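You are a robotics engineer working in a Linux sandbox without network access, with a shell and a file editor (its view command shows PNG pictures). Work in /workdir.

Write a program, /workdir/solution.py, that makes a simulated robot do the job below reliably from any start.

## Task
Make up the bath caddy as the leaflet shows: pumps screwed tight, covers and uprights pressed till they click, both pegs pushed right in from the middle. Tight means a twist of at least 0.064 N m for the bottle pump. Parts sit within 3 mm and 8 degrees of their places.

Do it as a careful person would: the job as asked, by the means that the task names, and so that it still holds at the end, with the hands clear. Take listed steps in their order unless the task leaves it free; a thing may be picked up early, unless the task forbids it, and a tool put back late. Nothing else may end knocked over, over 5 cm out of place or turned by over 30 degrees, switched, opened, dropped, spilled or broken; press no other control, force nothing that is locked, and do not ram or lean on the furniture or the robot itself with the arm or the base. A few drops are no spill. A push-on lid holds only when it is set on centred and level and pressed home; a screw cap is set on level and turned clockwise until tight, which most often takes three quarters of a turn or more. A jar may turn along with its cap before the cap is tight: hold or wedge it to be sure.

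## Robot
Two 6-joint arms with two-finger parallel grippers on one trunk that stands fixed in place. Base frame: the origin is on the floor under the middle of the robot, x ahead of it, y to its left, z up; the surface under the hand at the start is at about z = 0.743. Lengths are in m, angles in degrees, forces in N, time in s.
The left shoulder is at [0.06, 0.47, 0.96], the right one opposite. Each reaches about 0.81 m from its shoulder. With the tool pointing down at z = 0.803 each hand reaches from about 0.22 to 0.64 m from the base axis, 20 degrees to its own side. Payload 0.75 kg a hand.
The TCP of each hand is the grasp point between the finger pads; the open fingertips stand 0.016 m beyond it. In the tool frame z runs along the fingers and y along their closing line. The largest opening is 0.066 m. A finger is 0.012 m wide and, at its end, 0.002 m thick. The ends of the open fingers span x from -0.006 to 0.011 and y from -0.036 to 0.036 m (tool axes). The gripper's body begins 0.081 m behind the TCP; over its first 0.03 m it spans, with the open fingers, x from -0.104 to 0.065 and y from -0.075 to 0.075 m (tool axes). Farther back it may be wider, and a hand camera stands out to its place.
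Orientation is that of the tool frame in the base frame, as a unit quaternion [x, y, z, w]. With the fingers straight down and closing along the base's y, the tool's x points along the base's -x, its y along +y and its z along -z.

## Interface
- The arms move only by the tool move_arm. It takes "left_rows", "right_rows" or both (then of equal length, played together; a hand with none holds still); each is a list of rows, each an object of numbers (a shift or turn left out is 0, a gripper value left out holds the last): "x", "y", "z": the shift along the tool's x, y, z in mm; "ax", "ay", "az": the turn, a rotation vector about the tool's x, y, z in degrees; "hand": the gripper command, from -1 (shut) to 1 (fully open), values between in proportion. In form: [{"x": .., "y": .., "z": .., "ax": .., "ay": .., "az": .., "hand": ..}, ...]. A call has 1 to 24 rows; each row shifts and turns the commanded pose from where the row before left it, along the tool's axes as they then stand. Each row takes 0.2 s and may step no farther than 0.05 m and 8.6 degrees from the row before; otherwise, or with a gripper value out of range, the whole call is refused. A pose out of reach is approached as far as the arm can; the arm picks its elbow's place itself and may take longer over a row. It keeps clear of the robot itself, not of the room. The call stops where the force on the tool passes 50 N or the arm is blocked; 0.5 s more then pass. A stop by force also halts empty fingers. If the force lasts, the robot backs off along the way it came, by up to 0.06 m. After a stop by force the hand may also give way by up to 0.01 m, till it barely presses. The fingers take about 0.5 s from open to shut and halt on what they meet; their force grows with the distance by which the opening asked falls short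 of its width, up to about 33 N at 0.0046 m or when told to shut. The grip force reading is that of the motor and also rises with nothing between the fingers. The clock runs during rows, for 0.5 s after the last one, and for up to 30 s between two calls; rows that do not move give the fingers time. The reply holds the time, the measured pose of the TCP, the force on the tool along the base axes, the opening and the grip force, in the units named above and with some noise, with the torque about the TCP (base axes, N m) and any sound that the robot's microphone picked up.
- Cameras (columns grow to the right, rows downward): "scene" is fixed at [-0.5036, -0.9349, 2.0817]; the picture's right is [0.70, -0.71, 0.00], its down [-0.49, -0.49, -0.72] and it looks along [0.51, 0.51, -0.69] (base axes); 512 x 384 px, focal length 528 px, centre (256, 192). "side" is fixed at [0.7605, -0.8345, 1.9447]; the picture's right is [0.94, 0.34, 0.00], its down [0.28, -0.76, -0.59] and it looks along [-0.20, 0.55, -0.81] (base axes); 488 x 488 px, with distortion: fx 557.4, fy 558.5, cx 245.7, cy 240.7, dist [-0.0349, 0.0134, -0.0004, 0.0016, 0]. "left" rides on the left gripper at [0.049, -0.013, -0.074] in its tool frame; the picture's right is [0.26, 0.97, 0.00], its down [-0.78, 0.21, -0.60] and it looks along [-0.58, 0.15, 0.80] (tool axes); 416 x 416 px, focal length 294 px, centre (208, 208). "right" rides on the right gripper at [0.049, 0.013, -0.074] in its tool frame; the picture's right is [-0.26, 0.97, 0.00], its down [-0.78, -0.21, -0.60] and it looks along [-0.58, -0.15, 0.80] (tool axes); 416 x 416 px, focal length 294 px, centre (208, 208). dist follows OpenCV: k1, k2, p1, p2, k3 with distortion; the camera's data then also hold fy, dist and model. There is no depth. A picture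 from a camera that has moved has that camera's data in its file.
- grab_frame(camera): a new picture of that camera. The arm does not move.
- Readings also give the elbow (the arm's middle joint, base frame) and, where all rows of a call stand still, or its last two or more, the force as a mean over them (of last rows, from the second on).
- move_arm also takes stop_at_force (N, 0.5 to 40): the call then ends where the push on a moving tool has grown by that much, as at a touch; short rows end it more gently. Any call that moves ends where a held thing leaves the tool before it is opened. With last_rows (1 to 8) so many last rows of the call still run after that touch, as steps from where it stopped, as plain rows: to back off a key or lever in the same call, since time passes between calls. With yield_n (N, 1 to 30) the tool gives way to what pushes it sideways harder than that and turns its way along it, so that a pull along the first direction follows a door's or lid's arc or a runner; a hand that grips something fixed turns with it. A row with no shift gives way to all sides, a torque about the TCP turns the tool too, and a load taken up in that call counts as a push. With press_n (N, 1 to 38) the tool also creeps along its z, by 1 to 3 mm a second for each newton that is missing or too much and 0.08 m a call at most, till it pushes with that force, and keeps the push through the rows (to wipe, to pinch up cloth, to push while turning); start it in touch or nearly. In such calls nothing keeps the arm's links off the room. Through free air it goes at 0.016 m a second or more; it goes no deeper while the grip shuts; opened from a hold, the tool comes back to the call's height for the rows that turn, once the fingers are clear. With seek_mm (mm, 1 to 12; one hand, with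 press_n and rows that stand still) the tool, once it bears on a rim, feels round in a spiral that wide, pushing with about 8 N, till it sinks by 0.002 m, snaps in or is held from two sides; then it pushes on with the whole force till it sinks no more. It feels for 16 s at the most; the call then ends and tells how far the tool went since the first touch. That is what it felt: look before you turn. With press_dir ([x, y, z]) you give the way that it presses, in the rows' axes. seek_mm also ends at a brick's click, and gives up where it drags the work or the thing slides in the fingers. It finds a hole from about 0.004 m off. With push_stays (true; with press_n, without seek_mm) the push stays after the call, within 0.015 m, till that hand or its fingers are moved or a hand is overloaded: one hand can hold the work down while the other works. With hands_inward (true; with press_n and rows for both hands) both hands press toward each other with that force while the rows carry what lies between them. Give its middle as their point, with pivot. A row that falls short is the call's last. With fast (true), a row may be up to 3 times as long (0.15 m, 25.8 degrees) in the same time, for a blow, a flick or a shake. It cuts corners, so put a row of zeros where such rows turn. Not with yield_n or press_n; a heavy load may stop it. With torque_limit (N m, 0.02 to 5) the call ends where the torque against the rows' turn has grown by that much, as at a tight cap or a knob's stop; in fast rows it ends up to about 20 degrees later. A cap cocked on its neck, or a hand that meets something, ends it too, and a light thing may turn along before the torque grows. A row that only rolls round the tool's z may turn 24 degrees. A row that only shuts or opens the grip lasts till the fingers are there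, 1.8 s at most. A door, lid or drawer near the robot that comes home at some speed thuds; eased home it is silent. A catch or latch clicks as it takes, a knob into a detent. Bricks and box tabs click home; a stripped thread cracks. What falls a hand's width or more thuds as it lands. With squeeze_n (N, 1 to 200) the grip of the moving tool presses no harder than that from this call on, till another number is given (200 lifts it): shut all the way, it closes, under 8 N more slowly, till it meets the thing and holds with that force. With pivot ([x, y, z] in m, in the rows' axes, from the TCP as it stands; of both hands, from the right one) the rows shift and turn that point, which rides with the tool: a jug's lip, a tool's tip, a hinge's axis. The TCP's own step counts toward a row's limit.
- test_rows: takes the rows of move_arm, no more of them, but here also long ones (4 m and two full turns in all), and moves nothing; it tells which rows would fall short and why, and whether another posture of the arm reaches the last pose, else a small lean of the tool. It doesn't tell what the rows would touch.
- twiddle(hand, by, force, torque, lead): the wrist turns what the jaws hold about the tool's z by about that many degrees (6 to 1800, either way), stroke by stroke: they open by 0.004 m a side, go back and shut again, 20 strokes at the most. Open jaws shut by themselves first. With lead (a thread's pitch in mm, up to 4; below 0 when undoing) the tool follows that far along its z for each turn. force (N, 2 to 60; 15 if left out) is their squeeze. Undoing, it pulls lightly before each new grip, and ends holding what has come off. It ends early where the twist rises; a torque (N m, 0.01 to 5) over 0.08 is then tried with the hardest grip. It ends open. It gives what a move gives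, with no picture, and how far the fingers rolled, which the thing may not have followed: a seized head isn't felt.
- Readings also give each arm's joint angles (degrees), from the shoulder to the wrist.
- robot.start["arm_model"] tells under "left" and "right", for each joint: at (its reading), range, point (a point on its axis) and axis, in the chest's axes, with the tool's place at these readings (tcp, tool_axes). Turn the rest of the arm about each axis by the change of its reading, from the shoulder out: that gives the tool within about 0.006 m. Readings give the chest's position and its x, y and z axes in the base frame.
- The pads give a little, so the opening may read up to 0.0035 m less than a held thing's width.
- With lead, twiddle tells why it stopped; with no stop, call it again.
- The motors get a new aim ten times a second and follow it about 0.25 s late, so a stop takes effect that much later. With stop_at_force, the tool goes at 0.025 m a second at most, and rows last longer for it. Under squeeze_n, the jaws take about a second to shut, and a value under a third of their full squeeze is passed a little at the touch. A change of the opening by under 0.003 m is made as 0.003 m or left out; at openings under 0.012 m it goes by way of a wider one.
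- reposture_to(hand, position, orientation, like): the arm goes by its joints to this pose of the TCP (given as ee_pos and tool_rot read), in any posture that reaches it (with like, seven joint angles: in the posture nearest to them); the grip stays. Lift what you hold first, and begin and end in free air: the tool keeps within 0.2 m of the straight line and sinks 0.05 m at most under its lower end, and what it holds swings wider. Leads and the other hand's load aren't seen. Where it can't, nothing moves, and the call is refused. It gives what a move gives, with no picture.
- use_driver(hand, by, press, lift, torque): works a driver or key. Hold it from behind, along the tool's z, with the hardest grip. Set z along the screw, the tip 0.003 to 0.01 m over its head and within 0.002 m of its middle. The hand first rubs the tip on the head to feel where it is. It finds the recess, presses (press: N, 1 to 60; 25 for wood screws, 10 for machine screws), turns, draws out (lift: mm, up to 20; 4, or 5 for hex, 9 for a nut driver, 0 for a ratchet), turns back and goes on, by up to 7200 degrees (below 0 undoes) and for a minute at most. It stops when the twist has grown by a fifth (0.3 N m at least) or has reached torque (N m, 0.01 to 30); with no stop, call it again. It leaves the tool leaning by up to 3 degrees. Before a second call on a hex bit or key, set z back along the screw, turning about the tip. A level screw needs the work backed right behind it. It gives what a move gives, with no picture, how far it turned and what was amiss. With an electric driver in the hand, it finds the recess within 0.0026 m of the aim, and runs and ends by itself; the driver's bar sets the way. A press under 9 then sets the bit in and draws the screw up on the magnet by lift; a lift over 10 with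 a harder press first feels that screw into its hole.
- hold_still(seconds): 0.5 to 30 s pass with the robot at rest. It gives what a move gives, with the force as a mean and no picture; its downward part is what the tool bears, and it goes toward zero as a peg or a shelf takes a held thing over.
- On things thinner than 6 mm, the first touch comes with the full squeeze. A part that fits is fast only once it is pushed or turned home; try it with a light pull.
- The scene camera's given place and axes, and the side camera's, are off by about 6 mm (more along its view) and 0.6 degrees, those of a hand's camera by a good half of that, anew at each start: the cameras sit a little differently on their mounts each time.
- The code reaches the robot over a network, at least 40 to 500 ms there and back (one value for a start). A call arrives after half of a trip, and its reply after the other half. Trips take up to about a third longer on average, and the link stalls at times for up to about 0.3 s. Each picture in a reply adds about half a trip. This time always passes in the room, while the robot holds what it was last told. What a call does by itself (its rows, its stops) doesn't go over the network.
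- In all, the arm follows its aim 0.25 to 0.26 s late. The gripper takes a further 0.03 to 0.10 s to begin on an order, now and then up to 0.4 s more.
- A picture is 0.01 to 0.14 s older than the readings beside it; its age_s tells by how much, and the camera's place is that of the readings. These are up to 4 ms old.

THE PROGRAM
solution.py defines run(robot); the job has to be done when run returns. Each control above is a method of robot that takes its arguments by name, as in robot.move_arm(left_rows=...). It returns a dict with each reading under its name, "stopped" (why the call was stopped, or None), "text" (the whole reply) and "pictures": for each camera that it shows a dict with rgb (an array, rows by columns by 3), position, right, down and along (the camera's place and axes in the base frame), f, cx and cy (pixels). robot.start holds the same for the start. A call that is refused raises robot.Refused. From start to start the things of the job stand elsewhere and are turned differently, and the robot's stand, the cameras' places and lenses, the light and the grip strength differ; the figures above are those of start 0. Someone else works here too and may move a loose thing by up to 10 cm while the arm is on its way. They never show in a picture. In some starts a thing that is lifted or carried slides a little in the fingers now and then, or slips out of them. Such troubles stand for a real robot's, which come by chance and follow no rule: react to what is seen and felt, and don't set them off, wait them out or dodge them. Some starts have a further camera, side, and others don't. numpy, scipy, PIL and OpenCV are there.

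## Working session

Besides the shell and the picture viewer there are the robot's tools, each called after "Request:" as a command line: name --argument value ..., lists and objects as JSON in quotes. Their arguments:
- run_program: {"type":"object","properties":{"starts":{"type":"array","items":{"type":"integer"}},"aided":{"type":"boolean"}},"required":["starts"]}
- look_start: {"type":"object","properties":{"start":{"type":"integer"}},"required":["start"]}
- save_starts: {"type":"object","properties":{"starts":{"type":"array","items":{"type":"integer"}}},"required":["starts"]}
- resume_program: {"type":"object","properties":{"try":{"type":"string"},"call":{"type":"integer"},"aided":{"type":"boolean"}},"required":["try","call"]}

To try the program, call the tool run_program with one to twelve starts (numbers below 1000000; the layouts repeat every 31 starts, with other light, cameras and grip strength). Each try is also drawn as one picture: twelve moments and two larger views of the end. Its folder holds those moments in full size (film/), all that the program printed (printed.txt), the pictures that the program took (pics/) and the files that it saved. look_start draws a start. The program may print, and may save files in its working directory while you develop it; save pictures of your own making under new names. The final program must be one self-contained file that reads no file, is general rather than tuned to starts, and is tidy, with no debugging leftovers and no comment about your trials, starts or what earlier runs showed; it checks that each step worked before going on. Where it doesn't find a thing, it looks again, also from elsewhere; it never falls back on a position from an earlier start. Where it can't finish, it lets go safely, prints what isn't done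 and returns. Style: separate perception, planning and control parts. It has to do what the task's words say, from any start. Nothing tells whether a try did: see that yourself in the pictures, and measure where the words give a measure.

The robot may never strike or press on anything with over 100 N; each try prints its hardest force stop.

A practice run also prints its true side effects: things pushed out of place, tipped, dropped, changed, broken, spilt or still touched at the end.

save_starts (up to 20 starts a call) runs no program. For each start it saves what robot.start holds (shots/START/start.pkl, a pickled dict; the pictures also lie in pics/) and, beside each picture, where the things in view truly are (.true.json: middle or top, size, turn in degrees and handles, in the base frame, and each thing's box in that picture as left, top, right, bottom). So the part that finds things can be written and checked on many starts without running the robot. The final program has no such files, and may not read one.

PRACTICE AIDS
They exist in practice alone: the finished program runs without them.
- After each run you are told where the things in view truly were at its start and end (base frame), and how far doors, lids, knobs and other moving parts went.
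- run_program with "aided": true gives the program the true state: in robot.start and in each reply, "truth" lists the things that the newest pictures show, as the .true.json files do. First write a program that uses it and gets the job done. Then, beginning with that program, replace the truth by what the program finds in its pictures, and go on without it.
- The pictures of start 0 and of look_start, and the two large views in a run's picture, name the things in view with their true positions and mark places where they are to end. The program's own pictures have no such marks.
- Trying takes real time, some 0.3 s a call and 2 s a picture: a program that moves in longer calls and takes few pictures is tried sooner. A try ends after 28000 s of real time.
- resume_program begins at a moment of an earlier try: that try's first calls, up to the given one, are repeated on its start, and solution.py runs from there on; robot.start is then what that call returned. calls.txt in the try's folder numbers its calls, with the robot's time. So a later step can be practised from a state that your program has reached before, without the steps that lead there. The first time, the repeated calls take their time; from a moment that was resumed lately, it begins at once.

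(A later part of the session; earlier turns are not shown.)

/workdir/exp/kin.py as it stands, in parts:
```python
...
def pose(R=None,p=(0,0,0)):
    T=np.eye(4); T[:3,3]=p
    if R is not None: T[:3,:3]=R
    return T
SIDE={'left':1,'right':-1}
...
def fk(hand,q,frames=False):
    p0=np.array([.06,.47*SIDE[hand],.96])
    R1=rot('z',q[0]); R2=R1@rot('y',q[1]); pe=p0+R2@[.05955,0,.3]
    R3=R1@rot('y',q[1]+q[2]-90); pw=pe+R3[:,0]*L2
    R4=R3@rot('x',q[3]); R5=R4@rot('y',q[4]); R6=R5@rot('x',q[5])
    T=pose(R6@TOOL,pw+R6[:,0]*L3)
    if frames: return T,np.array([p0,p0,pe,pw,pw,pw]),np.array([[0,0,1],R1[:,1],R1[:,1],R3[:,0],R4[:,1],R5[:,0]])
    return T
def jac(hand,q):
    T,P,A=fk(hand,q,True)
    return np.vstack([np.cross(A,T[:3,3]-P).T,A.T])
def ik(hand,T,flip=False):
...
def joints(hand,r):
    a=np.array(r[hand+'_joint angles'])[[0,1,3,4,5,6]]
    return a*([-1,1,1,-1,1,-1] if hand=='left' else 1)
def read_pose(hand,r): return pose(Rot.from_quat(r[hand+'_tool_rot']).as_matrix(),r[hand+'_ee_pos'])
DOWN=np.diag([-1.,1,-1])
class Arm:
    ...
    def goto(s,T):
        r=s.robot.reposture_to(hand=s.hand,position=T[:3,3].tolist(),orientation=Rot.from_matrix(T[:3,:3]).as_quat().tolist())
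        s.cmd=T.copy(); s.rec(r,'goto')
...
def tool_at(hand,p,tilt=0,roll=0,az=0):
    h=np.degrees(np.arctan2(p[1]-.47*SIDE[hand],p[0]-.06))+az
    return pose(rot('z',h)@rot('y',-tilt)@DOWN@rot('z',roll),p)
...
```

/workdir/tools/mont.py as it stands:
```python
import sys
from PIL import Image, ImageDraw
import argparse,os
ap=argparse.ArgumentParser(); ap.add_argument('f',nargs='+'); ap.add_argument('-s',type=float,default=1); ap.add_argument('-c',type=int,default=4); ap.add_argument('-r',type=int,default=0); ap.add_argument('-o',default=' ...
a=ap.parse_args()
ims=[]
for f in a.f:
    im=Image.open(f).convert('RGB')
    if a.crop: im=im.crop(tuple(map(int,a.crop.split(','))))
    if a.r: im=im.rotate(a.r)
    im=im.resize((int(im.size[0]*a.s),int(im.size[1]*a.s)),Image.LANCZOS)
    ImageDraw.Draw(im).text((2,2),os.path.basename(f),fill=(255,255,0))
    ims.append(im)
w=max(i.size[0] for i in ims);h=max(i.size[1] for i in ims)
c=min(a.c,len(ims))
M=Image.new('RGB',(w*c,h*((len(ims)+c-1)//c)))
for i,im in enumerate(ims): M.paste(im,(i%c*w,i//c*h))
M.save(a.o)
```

View /workdir/tmp/a.png

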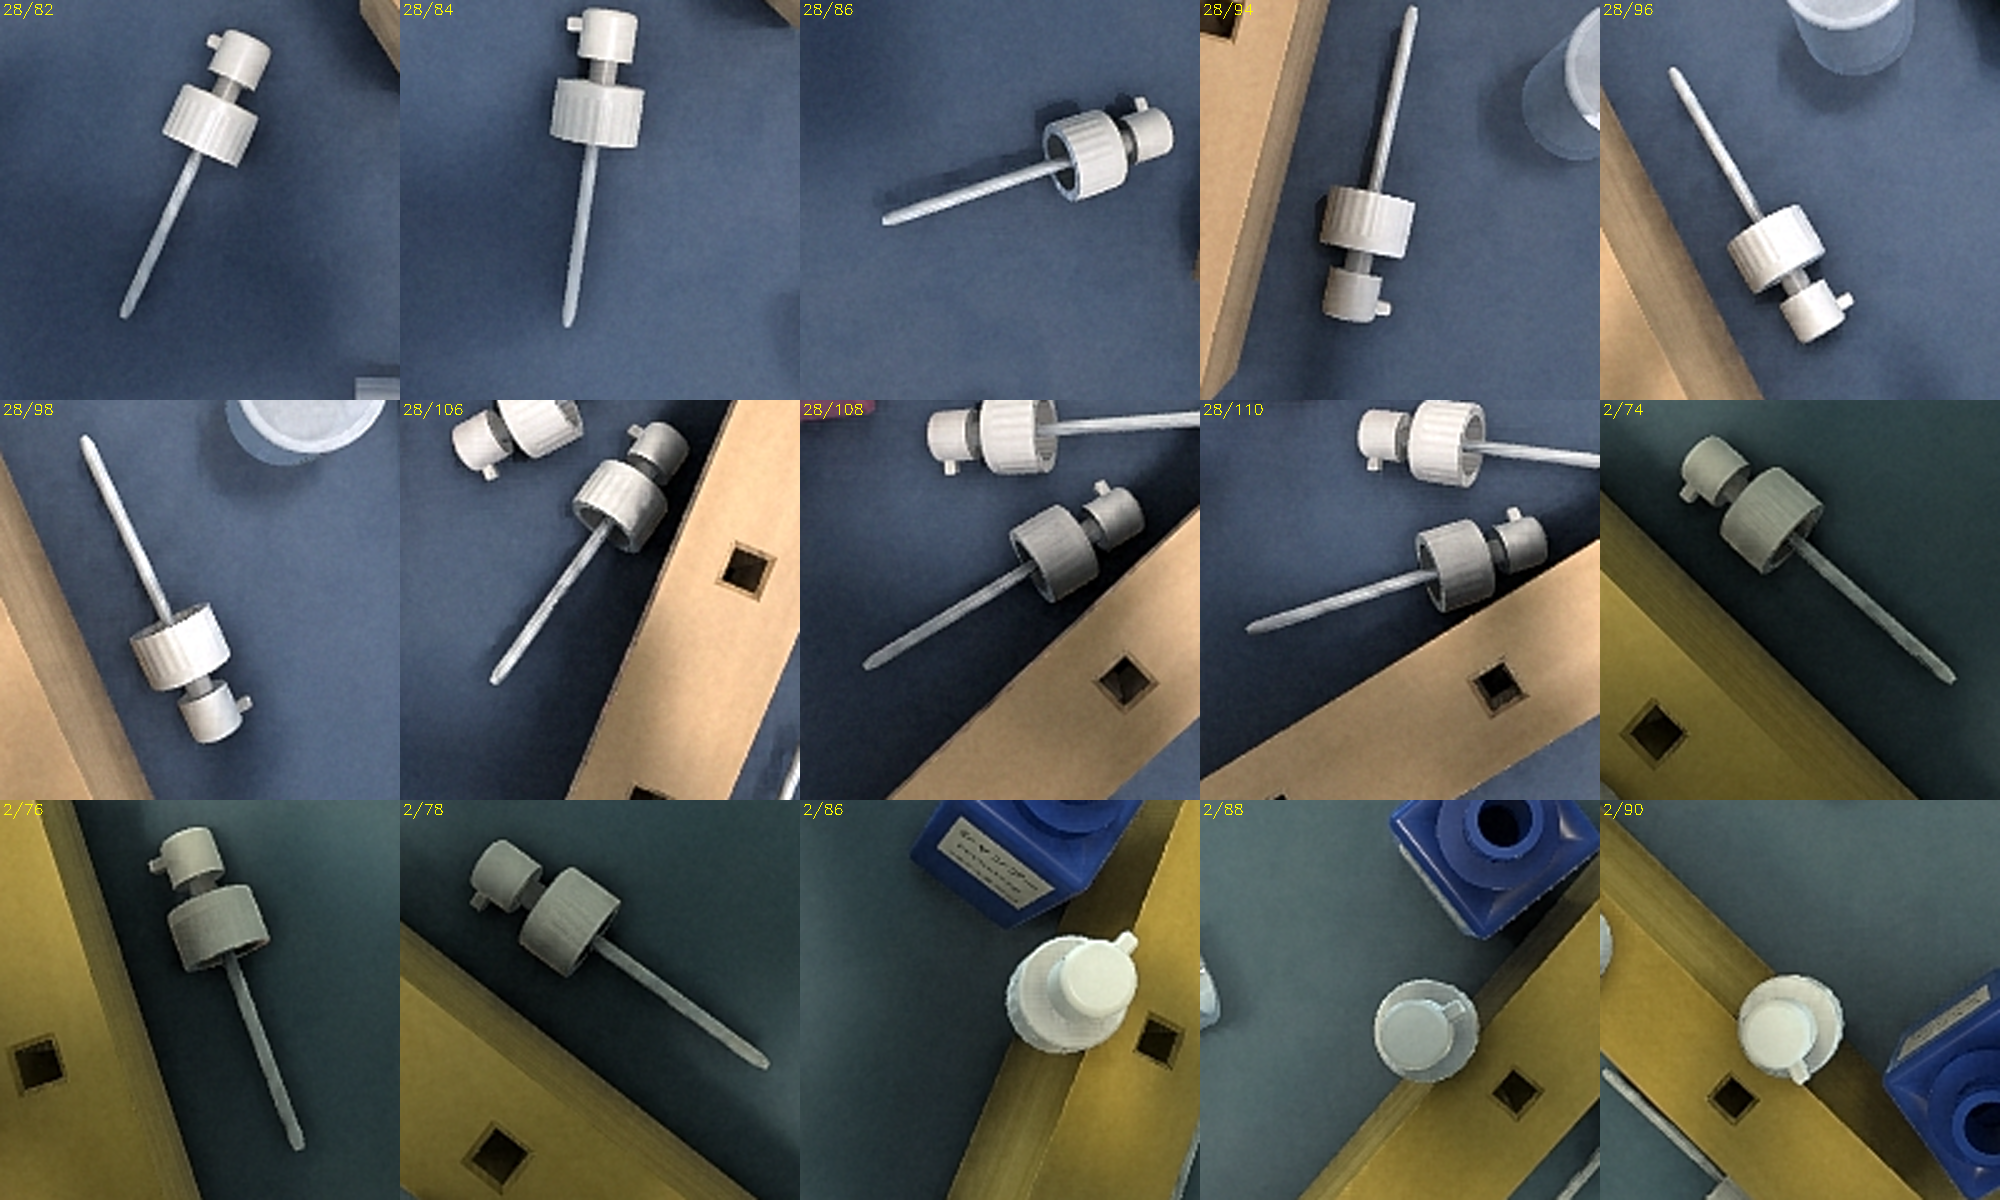

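View /workdir/tmp/b.png

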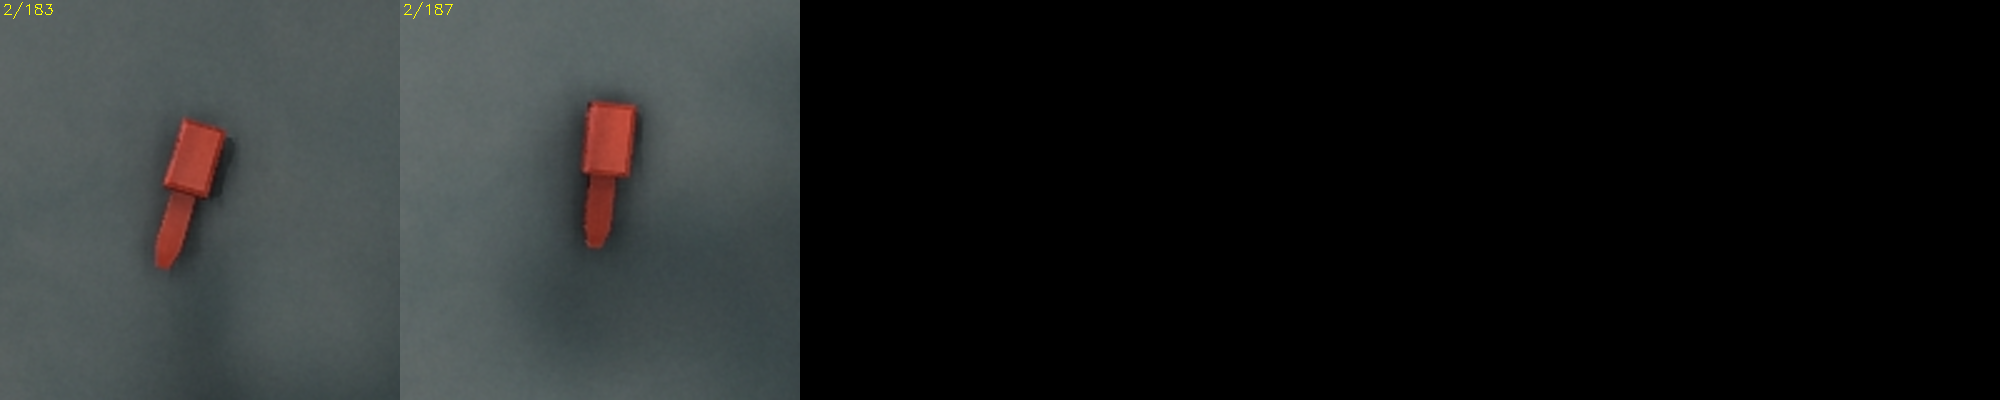

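View /workdir/tmp/c.png

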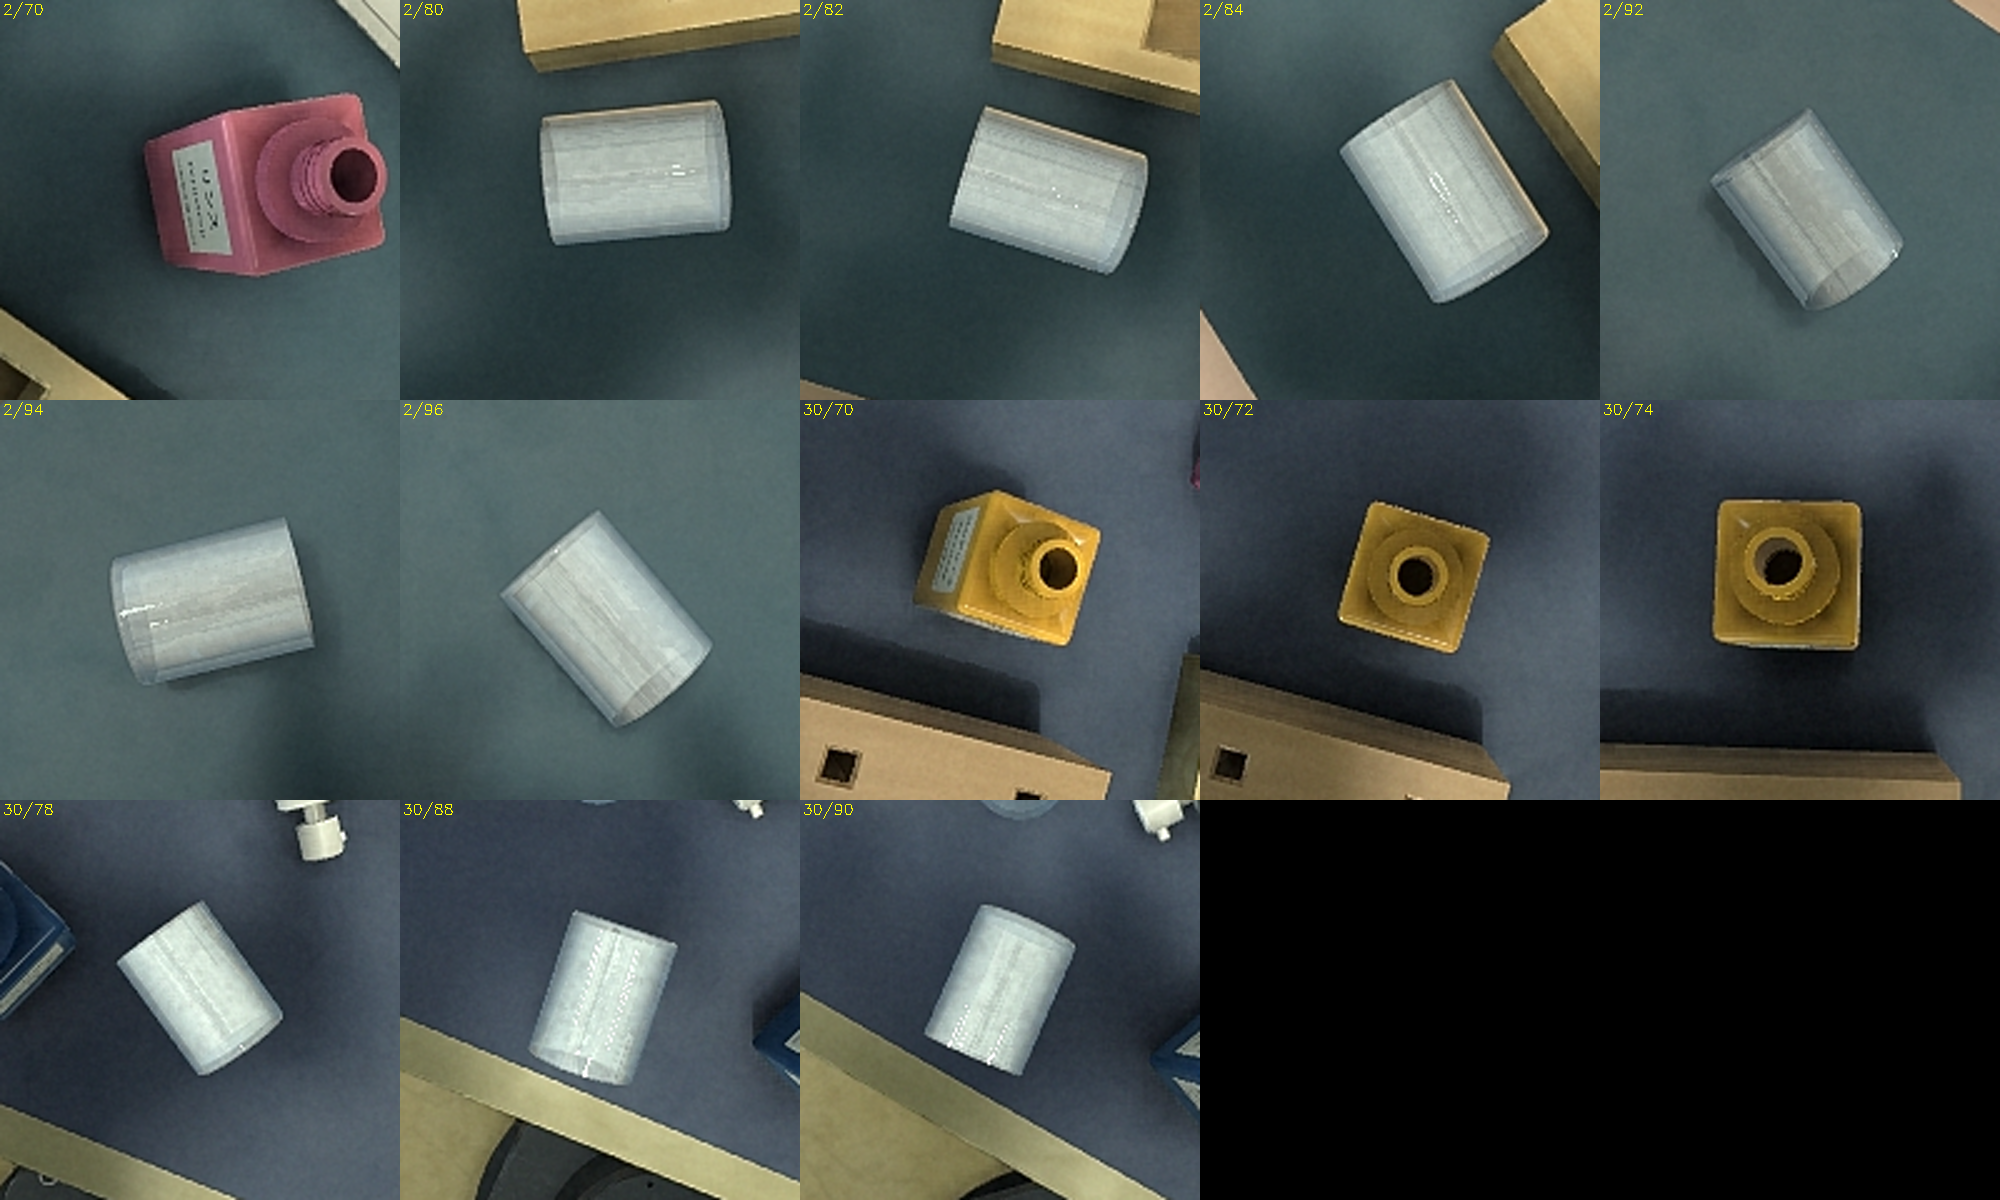

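```bash
cd /workdir
cat > exp/ctl.py <<'E'
import sys,glob; sys.path.insert(0,'/workdir/exp')
from kin import *
np.set_printoptions(linewidth=220,precision=2,suppress=True)
def grav(h,q):
    T,P,A=fk(h,q,True)
    pts=[(P[1]+P[2])/2,P[2]+(P[3]-P[2])*.35,P[2]+(P[3]-P[2])*.85,P[3]+T[:3,2]*.05,P[3]+T[:3,2]*.11-T[:3,0]*.02]; m=[.8,.32,.41,.12,.45]; last=[1,2,3,4,5]
    t=np.zeros(6)
    for p,mm,l in zip(pts,m,last):
        for j in range(l+1): t[j]+=A[j]@np.cross(p-P[j],[0,0,-9.81*mm])
    return t
if __name__=='__main__':
 MM={'left':[],'right':[]}
 for f in sorted(glob.glob('runs/00[56]_start*/log.pkl')):
  if '24' in f: continue
  log=pickle.load(open(f,'rb'))
  for h in SIDE:
    prev=None;X=[];Y=[]
    for e in log:
        if e['tag']=='start' or e['hand']!=h: continue
        if e['tag']=='pic':
            p=e['r']['pictures'][h]; C=pose(np.array([p['right'],p['down'],p['along']]).T,p['position'])
            if '005' in f: MM[h].append(np.linalg.inv(read_pose(h,last))@C)
            continue
        last=e['r']
        qc=ik(h,e['cmd']); q=joints(h,e['r'])
        if prev is not None and e['tag'] in('j','small'): X.append((qc-prev,grav(h,q))); Y.append(q-qc)
        prev=qc
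    X=np.array(X);Y=np.array(Y); s=f[5:16]+' '+h[0]
    for j in range(6):
        m=np.abs(X[:,0,j])>1.3; d=np.sign(X[m,0,j]); g=X[m,1,j]
        A=np.c_[d*0+1,d,g,d*np.abs(g)][:,:(2,4,4,3,3,2)[j]]; c=np.linalg.lstsq(A,Y[m,j],rcond=None)[0]
        s+=f' |{c} {np.std(Y[m,j]-A@c):.2f}'
    print(s)
 np.set_printoptions(precision=5)
 for h in SIDE: print(np.median(MM[h],0),np.std(MM[h],0).max())
 print(e['r'].keys(),[x['r'].keys() for x in log if x['tag']=='pic'][0])
E
python3 exp/ctl.py
```

```text
005_start0/ l |[ 0.07 -0.26] 0.19 |[-0.03 -0.16  0.21 -0.11] 0.08 |[ 1.46 -0.79 -0.3   0.11] 0.15 |[ 0.1  -0.15  1.4 ] 0.24 |[-0.3  -0.14  1.58] 0.16 |[ 0.02 -0.31] 0.40
005_start0/ r |[ 0.05 -0.32] 0.14 |[ 0.1  -0.44  0.15 -0.02] 0.12 |[ 0.43  1.07  0.01 -0.51] 0.24 |[-0.04 -0.31  1.31] 0.19 |[ 0.01 -0.17  0.93] 0.17 |[ 0.05 -0.42] 0.26
005_start1/ l |[ 0.03 -0.26] 0.17 |[ 0.28 -0.15  0.12 -0.1 ] 0.16 |[-2.22 -0.56  0.91  0.06] 0.26 |[-0.05 -0.21  1.64] 0.40 |[ 0.38 -0.33 -1.03] 0.18 |[-0.18 -0.15] 0.49
005_start1/ r |[ 0.15 -0.31] 0.25 |[-0.46 -0.72  0.29 -0.01] 0.19 |[-0.34 -1.43  0.24  0.3 ] 0.21 |[-0.14 -0.19  0.84] 0.19 |[ 0.15 -0.25  0.36] 0.18 |[-0.07 -0.43] 0.44
006_start0/ l |[ 0.13 -0.21] 0.18 |[ 0.25 -0.49  0.15 -0.05] 0.23 |[-1.93 -0.72  0.83  0.05] 0.35 |[ 0.07 -0.22  0.93] 0.21 |[-0.06 -0.22  0.3 ] 0.30 |[ 0.06 -0.45] 0.25
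006_start0/ r |[ 0.06 -0.23] 0.15 |[-0.15 -0.02  0.2  -0.12] 0.26 |[ 0.62 -0.82 -0.01  0.07] 0.43 |[-0.05 -0.19  1.23] 0.26 |[ 0.13 -0.24  0.62] 0.25 |[-0.02 -0.37] 0.29
006_start14 l |[-0.05 -0.16] 0.19 |[-0.3  -0.39  0.21 -0.08] 0.22 |[-0.1  -0.77  0.3   0.08] 0.48 |[ 0.02 -0.26  0.57] 0.18 |[-0.13 -0.14  0.83] 0.31 |[-0.01 -0.46] 0.32
006_start14 r |[ 0.02 -0.24] 0.15 |[ 0.26 -0.22  0.16 -0.08] 0.24 |[-1.31 -0.99  0.58  0.18] 0.47 |[-0.07 -0.24  1.03] 0.38 |[ 0.13 -0.17 -0.04] 0.28 |[-0.05 -0.51] 0.41
006_start2/ l |[-0.02 -0.21] 0.17 |[ 0.07 -0.67  0.22 -0.01] 0.22 |[ 0.14 -0.93 -0.03  0.17] 0.39 |[-0.06 -0.27  1.02] 0.16 |[ 0.15 -0.09  0.9 ] 0.29 |[ 0.12 -0.4 ] 0.23
006_start2/ r |[ 0.03 -0.18] 0.17 |[-0.7  -0.31  0.28 -0.08] 0.22 |[ 2.18 -1.21 -0.58  0.2 ] 0.35 |[-0.14 -0.27  1.69] 0.29 |[ 0.26 -0.19  1.31] 0.21 |[ 0.  -0.4] 0.38
006_start28 l |[ 0.05 -0.15] 0.18 |[ 0.6  -0.13  0.14 -0.1 ] 0.20 |[-0.43 -0.44  0.25 -0.02] 0.41 |[-0.07 -0.25  1.  ] 0.25 |[ 0.   -0.23  0.27] 0.29 |[ 0.2  -0.44] 0.29
006_start28 r |[ 0.03 -0.22] 0.15 |[ 0.58 -0.26  0.07 -0.09] 0.23 |[ 0.82 -0.35  0.03 -0.09] 0.39 |[-0.06 -0.18  0.8 ] 0.22 |[-0.21 -0.16  0.59] 0.30 |[ 0.05 -0.49] 0.29
006_start30 l |[ 0.05 -0.22] 0.22 |[ 0.16 -0.23  0.15 -0.09] 0.22 |[-0.53 -0.2   0.39 -0.14] 0.37 |[-0.02 -0.29  0.93] 0.25 |[-0.06 -0.17  0.73] 0.27 |[ 0.1  -0.39] 0.40
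006_start30 r |[-0.06 -0.19] 0.20 |[ 0.07  0.03  0.15 -0.13] 0.28 |[-0.33 -0.59  0.42  0.02] 0.55 |[ 0.03 -0.23  0.61] 0.25 |[-0.15 -0.25  0.39] 0.28 |[-0.05 -0.45] 0.29
[[ 0.25625 -0.7763  -0.57592  0.04821]
 [ 0.9666   0.20571  0.15311 -0.01243]
 [-0.0008  -0.59597  0.80296 -0.07376]
 [ 0.       0.       0.       1.     ]] 0.001017404243061751
[[-0.25618 -0.7761  -0.57637  0.04726]
 [ 0.96665 -0.2056  -0.15268  0.01246]
 [-0.00014 -0.5961   0.80289 -0.07439]
 [ 0.       0.       0.       1.     ]] 0.0010311370495367513
dict_keys(['stopped', 'text', 'time', 'left_ee_pos', 'left_tool_rot', 'left_force', 'left_wrist_torque', 'left_opening', 'left_grip_force', 'left_joint angles', 'left_elbow', 'right_ee_pos', 'right_tool_rot', 'right_force', 'right_wrist_torque', 'right_opening', 'right_grip_force', 'right_joint angles', 'right_elbow', 'chest position', 'chest axes', 'truth', 'pictures']) dict_keys(['stopped', 'text', 'taken', 'truth', 'pictures'])
```

Request:
save_starts --starts '[31,62,1000,59]'

```text
shots/31: start.pkl, pics/000_scene.true.json, pics/000_right.true.json, pics/000_left.true.json, pics/000_side.true.json
shots/62: start.pkl, pics/000_scene.true.json, pics/000_right.true.json, pics/000_left.true.json, pics/000_side.true.json
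shots/1000: start.pkl, pics/000_scene.true.json, pics/000_right.true.json, pics/000_left.true.json, pics/000_side.true.json
shots/59: start.pkl, pics/000_scene.true.json, pics/000_right.true.json, pics/000_left.true.json, pics/000_side.true.json
```

```bash
cd /workdir; python3 - <<'E'
import json
for s in (0,31,62,8,1000,28,59):
    th=json.load(open(f'shots/{s}/pics/000_left.true.json'))['things']
    print(s,th[0]['size'],[(t['centre'],t['yaw'],t['tilt']) for t in (th[0],th[1],th[9],th[11],th[12])])
E
python3 tools/mont.py -s 1 shots/{0,31,62,28,59}/pics/000_scene.png -c 3
```

```text
0 [0.264, 0.144, 0.029] [([0.416, -0.022, 0.758], -1.0, 0), ([0.529, 0.121, 0.789], 22.0, 0), ([0.525, -0.429, 0.752], 65.0, 0), ([0.524, 0.458, 0.757], -26.0, 91), ([0.393, 0.147, 0.77], -110.0, 0)]
31 [0.264, 0.144, 0.029] [([0.416, -0.022, 0.758], -1.0, 0), ([0.529, 0.121, 0.789], 22.0, 0), ([0.525, -0.429, 0.752], 65.0, 0), ([0.524, 0.458, 0.757], -26.0, 91), ([0.393, 0.147, 0.77], -110.0, 0)]
62 [0.264, 0.144, 0.029] [([0.416, -0.022, 0.758], -1.0, 0), ([0.529, 0.121, 0.789], 22.0, 0), ([0.525, -0.429, 0.752], 65.0, 0), ([0.525, 0.458, 0.757], -27.0, 91), ([0.393, 0.147, 0.77], -110.0, 0)]
8 [0.244, 0.134, 0.027] [([0.497, 0.066, 0.745], -89.0, 0), ([0.302, 0.364, 0.774], 72.0, 0), ([0.471, -0.191, 0.74], -106.0, 0), ([0.552, 0.435, 0.745], -50.0, 91), ([0.355, 0.193, 0.75], -60.0, 90)]
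1000 [0.244, 0.134, 0.027] [([0.497, 0.066, 0.745], -88.0, 0), ([0.301, 0.364, 0.774], 72.0, 0), ([0.471, -0.191, 0.74], -106.0, 0), ([0.553, 0.435, 0.745], -50.0, 91), ([0.355, 0.193, 0.75], -60.0, 90)]
28 [0.265, 0.145, 0.029] [([0.479, -0.004, 0.763], -96.0, 0), ([0.339, 0.237, 0.794], -170.0, 0), ([0.488, -0.365, 0.757], 176.0, 0), ([0.535, 0.525, 0.762], 26.0, 91), ([0.355, 0.126, 0.768], -110.0, 90)]
59 [0.265, 0.145, 0.029] [([0.479, -0.004, 0.763], -96.0, 0), ([0.339, 0.237, 0.794], -170.0, 0), ([0.488, -0.365, 0.757], 176.0, 0), ([0.534, 0.525, 0.762], 25.0, 91), ([0.355, 0.126, 0.768], -110.0, 90)]
```

```bash
cd /workdir; cat > exp/e3.py <<'E'
def fq(h,r):
    q=joints(h,r); J=jac(h,q)*np.pi/180; T=fk(h,q); M=read_pose(h,r)
    e=np.r_[M[:3,3]-T[:3,3],Rot.from_matrix(M[:3,:3]@T[:3,:3].T).as_rotvec()]; w=np.r_[[1/.00007]*3,[1/.0008]*3]
    return q+np.linalg.lstsq(np.vstack([J*w[:,None],np.eye(6)/.04]),np.r_[e*w,np.zeros(6)],rcond=None)[0]
def path(A,qs):
    Ts=[A.cmd]+[fk(A.hand,q) for q in qs]; rows=[]
    for a,b in zip(Ts,Ts[1:]):
        D=np.linalg.inv(a)@b; rows.append(dict(zip(['x','y','z','ax','ay','az'],map(float,np.r_[D[:3,3]*1000,Rot.from_matrix(D[:3,:3]).as_rotvec(degrees=True)]))))
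    r=A.robot.move_arm(**{A.hand+'_rows':rows}); A.cmd=Ts[-1]; A.r=r
    return fq(A.hand,r)
def run(robot):
    np.set_printoptions(linewidth=220,precision=2,suppress=True)
    log=[]; rng=np.random.default_rng(0); D={}
    L=Arm(robot,'left',log); R=Arm(robot,'right',log)
    R.goto(pose(DOWN,[.3,-.45,1.05])); T=tool_at('left',[.42,.05,.93],30,20,15); L.goto(T)
    q0=ik('left',T); q=q0.copy()
    for s in (1,-1):
        for i in range(26):
            q=q+s*.08; D.setdefault('ramp',[]).append(np.r_[q-q0,path(L,[q])-q0])
    for i in range(14):
        q=q0+rng.normal(0,1,6); d=np.ones(6)
        for n,a in((4,.3),(10,.15),(2,.8)):
            D.setdefault(f'app{n}',[]).append(path(L,[q-d*2.5]*3+[q-d*a*k for k in range(n,-1,-1)])-q)
            if n==4: D.setdefault('app4+wait',[]).append(path(L,[q]*8)-q)
        for name,amp in(('dith1',np.linspace(1.6,0,20)*(-1.)**np.arange(20)),('dith2',np.repeat(np.linspace(1.2,0,11)*(-1.)**np.arange(11),2))):
            sg=rng.choice([-1,1],6)
            D.setdefault(name,[]).append(path(L,[q+a*sg*np.array([.6,1,.8,.6,.6,.6]) for a in amp])-q)
    for k,v in D.items():
        if k=='ramp': print(np.array(v)[:,5:])
        else: print(k,np.mean(v,0),np.std(v,0),np.std(np.array(v)@jac('left',q0)[:3].T*np.pi/180*1000,0))
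    pickle.dump(D,open('D.pkl','wb'))
E
cat exp/kin.py exp/e3.py > solution.py
```

```text
(no output)
```

Request:
run_program --starts '[0]' --aided true

```text
start 0: the program crashed; ended at 51 s after 55 calls; force stops 0; side effects: none; picture: runs/008_start0/film.png
truly, at the start (base frame, m): caddy base middle [0.416, -0.022, 0.758], turned -1.0 degrees; blue refill bottle middle [0.529, 0.121, 0.789], turned 22.0 degrees; pink refill bottle middle [0.634, 0.449, 0.789], turned 38.0 degrees; green refill bottle middle [0.523, 0.343, 0.789], turned -38.0 degrees; yellow refill bottle middle [0.566, 0.236, 0.789], turned 127.0 degrees; orange wrapped soap middle [0.685, -0.436, 0.774], turned 140.0 degrees; black wrapped soap middle [0.407, -0.526, 0.774], turned 5.0 degrees; wooden bath token middle [0.594, -0.382, 0.783], turned -86.0 degrees; caddy handle middle [0.356, -0.286, 0.75], turned -84.0 degrees; locking peg middle [0.525, -0.429, 0.752], turned 65.0 degrees; locking peg middle [0.5, -0.319, 0.752], turned 123.0 degrees; bottle pump middle [0.524, 0.458, 0.757], turned -26.0 degrees; clear pump cover middle [0.393, 0.147, 0.77], turned -110.0 degrees; bottle pump middle [0.416, 0.298, 0.757], turned -171.0 degrees; clear pump cover middle [0.311, 0.194, 0.763], turned 74.0 degrees; bottle pump middle [0.454, 0.224, 0.8], turned -86.0 degrees
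truly, at the end (base frame, m): caddy base middle [0.416, -0.022, 0.758], turned -1.0 degrees; blue refill bottle middle [0.529, 0.121, 0.789], turned 22.0 degrees; pink refill bottle middle [0.634, 0.449, 0.789], turned 38.0 degrees; green refill bottle middle [0.523, 0.343, 0.789], turned -38.0 degrees; yellow refill bottle middle [0.566, 0.236, 0.789], turned 127.0 degrees; orange wrapped soap middle [0.685, -0.436, 0.774], turned 140.0 degrees; black wrapped soap middle [0.407, -0.526, 0.774], turned 5.0 degrees; wooden bath token middle [0.594, -0.382, 0.783], turned -86.0 degrees; caddy handle middle [0.356, -0.286, 0.75], turned -84.0 degrees; locking peg middle [0.525, -0.429, 0.752], turned 65.0 degrees; locking peg middle [0.5, -0.319, 0.752], turned 123.0 degrees; bottle pump middle [0.524, 0.458, 0.757], turned -26.0 degrees; clear pump cover middle [0.393, 0.147, 0.77], turned -110.0 degrees; bottle pump middle [0.416, 0.298, 0.757], turned -171.0 degrees; clear pump cover middle [0.311, 0.194, 0.763], turned 74.0 degrees; bottle pump middle [0.454, 0.224, 0.8], turned -86.0 degrees
Traceback (most recent call last):
  File "solution.py", line 105, in run
    D.setdefault(f'app{n}',[]).append(path(L,[q-d*2.5]*3+[q-d*a*k for k in range(n,-1,-1)])-q)
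                                      ~~~~^^^^^^^^^^^^^^^^^^^^^^^^^^^^^^^^^^^^^^^^^^^^^^^^^
  File "solution.py", line 91, in path
    r=A.robot.move_arm(**{A.hand+'_rows':rows}); A.cmd=Ts[-1]; A.r=r
Refused: row 1 steps farther than a row can; nothing moved
```

```bash
cd /workdir; head -30 $(ls -d runs/*_start0 | tail -1)/printed.txt
```

```text
Traceback (most recent call last):
  File "solution.py", line 105, in run
    D.setdefault(f'app{n}',[]).append(path(L,[q-d*2.5]*3+[q-d*a*k for k in range(n,-1,-1)])-q)
                                      ~~~~^^^^^^^^^^^^^^^^^^^^^^^^^^^^^^^^^^^^^^^^^^^^^^^^^
  File "solution.py", line 91, in path
    r=A.robot.move_arm(**{A.hand+'_rows':rows}); A.cmd=Ts[-1]; A.r=r
Refused: row 1 steps farther than a row can; nothing moved
```

```bash
cd /workdir; python3 - <<'E'
s=open('exp/e3.py').read()
s=s.replace("def path(A,qs):\n","def path(A,qs):\n    c=ik(A.hand,A.cmd)\n    if np.abs(qs[0]-c).max()>1.7: qs=[c+(qs[0]-c)/3,c+(qs[0]-c)*2/3]+qs\n")
s=s.replace("np.linspace(1.6,0,20)","np.linspace(1.5,0,20)")
s=s.replace("print(np.array(v)[:,5:])","pass")
open('exp/e3.py','w').write(s)
E
cat exp/kin.py exp/e3.py > solution.py
```

```text
(no output)
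```

Request:
run_program --starts '[0]' --aided true

```text
start 0: the program crashed; ended at 62 s after 59 calls; force stops 0; side effects: none; picture: runs/009_start0/film.png
truly, at the start (base frame, m): caddy base middle [0.416, -0.022, 0.758], turned -1.0 degrees; blue refill bottle middle [0.529, 0.121, 0.789], turned 22.0 degrees; pink refill bottle middle [0.634, 0.449, 0.789], turned 38.0 degrees; green refill bottle middle [0.523, 0.343, 0.789], turned -38.0 degrees; yellow refill bottle middle [0.566, 0.236, 0.789], turned 127.0 degrees; orange wrapped soap middle [0.685, -0.436, 0.774], turned 140.0 degrees; black wrapped soap middle [0.407, -0.526, 0.774], turned 5.0 degrees; wooden bath token middle [0.594, -0.382, 0.783], turned -86.0 degrees; caddy handle middle [0.356, -0.286, 0.75], turned -84.0 degrees; locking peg middle [0.525, -0.429, 0.752], turned 65.0 degrees; locking peg middle [0.5, -0.319, 0.752], turned 123.0 degrees; bottle pump middle [0.524, 0.458, 0.757], turned -26.0 degrees; clear pump cover middle [0.393, 0.147, 0.77], turned -110.0 degrees; bottle pump middle [0.416, 0.298, 0.757], turned -171.0 degrees; clear pump cover middle [0.311, 0.194, 0.763], turned 74.0 degrees; bottle pump middle [0.454, 0.224, 0.8], turned -86.0 degrees
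truly, at the end (base frame, m): caddy base middle [0.416, -0.022, 0.758], turned -1.0 degrees; blue refill bottle middle [0.529, 0.121, 0.789], turned 22.0 degrees; pink refill bottle middle [0.634, 0.449, 0.789], turned 38.0 degrees; green refill bottle middle [0.523, 0.343, 0.789], turned -38.0 degrees; yellow refill bottle middle [0.566, 0.236, 0.789], turned 127.0 degrees; orange wrapped soap middle [0.685, -0.436, 0.774], turned 140.0 degrees; black wrapped soap middle [0.407, -0.526, 0.774], turned 5.0 degrees; wooden bath token middle [0.594, -0.382, 0.783], turned -86.0 degrees; caddy handle middle [0.356, -0.286, 0.75], turned -84.0 degrees; locking peg middle [0.525, -0.429, 0.752], turned 65.0 degrees; locking peg middle [0.5, -0.319, 0.752], turned 123.0 degrees; bottle pump middle [0.524, 0.458, 0.757], turned -26.0 degrees; clear pump cover middle [0.393, 0.147, 0.77], turned -110.0 degrees; bottle pump middle [0.416, 0.298, 0.757], turned -171.0 degrees; clear pump cover middle [0.311, 0.194, 0.763], turned 74.0 degrees; bottle pump middle [0.454, 0.224, 0.8], turned -86.0 degrees
Traceback (most recent call last):
  File "solution.py", line 111, in run
    D.setdefault(name,[]).append(path(L,[q+a*sg*np.array([.6,1,.8,.6,.6,.6]) for a in amp])-q)
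                                 ~~~~^^^^^^^^^^^^^^^^^^^^^^^^^^^^^^^^^^^^^^^^^^^^^^^^^^^^^^
  File "solution.py", line 93, in path
    r=A.robot.move_arm(**{A.hand+'_rows':rows}); A.cmd=Ts[-1]; A.r=r
Refused: row 2 steps farther than a row can; nothing moved
```

```bash
cd /workdir; python3 -c "
import pickle,numpy as np,glob
np.set_printoptions(linewidth=220,precision=2,suppress=True)
D=pickle.load(open(sorted(glob.glob('runs/*_start0/D.pkl'))[-1],'rb'))
R=np.array(D['ramp'])
for j in range(5,12): print((R[:,j]*100).round().astype(int).tolist())"
```

```text
Traceback (most recent call last):
  File "<string>", line 4, in <module>
    D=pickle.load(open(sorted(glob.glob('runs/*_start0/D.pkl'))[-1],'rb'))
                       ~~~~~~~~~~~~~~~~~~~~~~~~~~~~~~~~~~~~~~~~^^^^
IndexError: list index out of range
```

```bash
cd /workdir; sed -i "s/np.linspace(1.5,0,20)/np.linspace(1.1,0,20)/; s/np.linspace(1.2,0,11)/np.linspace(1.0,0,11)/" exp/e3.py; cat exp/kin.py exp/e3.py > solution.py
```

```text
(no output)
```

Request:
run_program --starts '[0]' --aided true

```text
start 0: the program ran to its end; ended at 344 s after 138 calls; force stops 0; side effects: none; picture: runs/010_start0/film.png
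truly, at the start (base frame, m): caddy base middle [0.416, -0.022, 0.758], turned -1.0 degrees; blue refill bottle middle [0.529, 0.121, 0.789], turned 22.0 degrees; pink refill bottle middle [0.634, 0.449, 0.789], turned 38.0 degrees; green refill bottle middle [0.523, 0.343, 0.789], turned -38.0 degrees; yellow refill bottle middle [0.566, 0.236, 0.789], turned 127.0 degrees; orange wrapped soap middle [0.685, -0.436, 0.774], turned 140.0 degrees; black wrapped soap middle [0.407, -0.526, 0.774], turned 5.0 degrees; wooden bath token middle [0.594, -0.382, 0.783], turned -86.0 degrees; caddy handle middle [0.356, -0.286, 0.75], turned -84.0 degrees; locking peg middle [0.525, -0.429, 0.752], turned 65.0 degrees; locking peg middle [0.5, -0.319, 0.752], turned 123.0 degrees; bottle pump middle [0.524, 0.458, 0.757], turned -26.0 degrees; clear pump cover middle [0.393, 0.147, 0.77], turned -110.0 degrees; bottle pump middle [0.416, 0.298, 0.757], turned -171.0 degrees; clear pump cover middle [0.311, 0.194, 0.763], turned 74.0 degrees; bottle pump middle [0.454, 0.224, 0.8], turned -86.0 degrees
truly, at the end (base frame, m): caddy base middle [0.416, -0.022, 0.758], turned -1.0 degrees; blue refill bottle middle [0.529, 0.121, 0.789], turned 22.0 degrees; pink refill bottle middle [0.634, 0.449, 0.789], turned 38.0 degrees; green refill bottle middle [0.523, 0.343, 0.789], turned -38.0 degrees; yellow refill bottle middle [0.566, 0.236, 0.789], turned 127.0 degrees; orange wrapped soap middle [0.685, -0.436, 0.774], turned 140.0 degrees; black wrapped soap middle [0.407, -0.526, 0.774], turned 5.0 degrees; wooden bath token middle [0.594, -0.382, 0.783], turned -86.0 degrees; caddy handle middle [0.356, -0.286, 0.75], turned -84.0 degrees; locking peg middle [0.525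, -0.429, 0.752], turned 65.0 degrees; locking peg middle [0.5, -0.319, 0.752], turned 123.0 degrees; bottle pump middle [0.524, 0.458, 0.757], turned -26.0 degrees; clear pump cover middle [0.393, 0.147, 0.77], turned -110.0 degrees; bottle pump middle [0.416, 0.298, 0.757], turned -171.0 degrees; clear pump cover middle [0.311, 0.194, 0.763], turned 74.0 degrees; bottle pump middle [0.454, 0.224, 0.8], turned -86.0 degrees
app4 [-0.31  0.69 -0.22 -0.35  0.12  0.  ] [0.08 0.18 0.27 0.12 0.2  0.19] [0.67 0.94 0.65]
app4+wait [-0.3   0.71 -0.21 -0.34  0.15  0.03] [0.08 0.18 0.28 0.13 0.21 0.18] [0.65 0.94 0.52]
app10 [-0.33  0.78 -0.23 -0.16  0.11 -0.  ] [0.07 0.21 0.27 0.15 0.18 0.15] [0.62 0.82 0.93]
app2 [-0.27  0.74 -0.28 -0.23  0.1  -0.25] [0.07 0.25 0.39 0.17 0.2  0.26] [0.94 1.07 0.77]
dith1 [ 0.01  1.25  0.09 -0.08  0.24  0.06] [0.09 0.26 0.25 0.17 0.14 0.23] [1.   0.77 1.33]
dith2 [ 0.    1.48  0.09 -0.15  0.28  0.05] [0.08 0.21 0.31 0.26 0.24 0.19] [0.64 1.24 1.1 ]
```

```bash
cd /workdir; python3 -c "
import pickle,numpy as np,glob
np.set_printoptions(linewidth=220,precision=2,suppress=True)
D=pickle.load(open(sorted(glob.glob('runs/*_start0/D.pkl'))[-1],'rb'))
R=np.array(D['ramp'])
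for j in range(5,12): print(*(R[:,j]*100).round().astype(int).tolist())"
```

```text
8 16 24 32 40 48 56 64 72 80 88 96 104 112 120 128 136 144 152 160 168 176 184 192 200 208 200 192 184 176 168 160 152 144 136 128 120 112 104 96 88 80 72 64 56 48 40 32 24 16 8 0
32 34 30 32 30 31 31 32 33 51 52 64 83 80 80 98 113 111 118 133 137 147 161 159 163 167 168 168 169 169 170 170 170 171 158 156 156 134 132 124 113 112 107 103 92 84 82 71 56 51 35 33
58 80 82 87 88 109 124 126 125 124 134 141 149 168 172 172 176 194 193 202 220 230 229 236 253 252 253 260 261 261 260 261 261 262 258 262 263 263 264 261 262 262 263 262 259 260 253 249 209 209 206 205
6 43 63 62 62 63 70 92 95 123 125 125 128 125 134 146 162 161 190 193 191 190 202 210 209 225 227 225 223 219 219 219 214 196 175 176 164 155 155 156 134 132 132 124 113 86 75 74 75 74 80 76
-5 39 23 7 46 44 87 92 69 67 99 96 77 118 121 98 90 129 138 115 179 160 155 145 210 209 209 211 159 184 186 187 170 169 148 108 78 98 98 98 99 87 67 67 47 47 18 9 7 8 15 7
41 51 37 58 48 60 88 69 102 84 109 111 122 149 146 163 142 177 148 148 187 207 198 198 226 222 222 249 230 216 197 197 200 211 192 192 180 166 167 143 149 119 106 98 99 121 99 97 38 51 41 48
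-39 -37 -12 10 10 8 9 12 45 51 54 59 100 104 103 150 150 151 149 188 162 204 209 232 202 202 203 202 221 220 179 168 161 163 130 151 152 150 139 100 93 90 86 90 91 68 73 73 74 51 11 9
```

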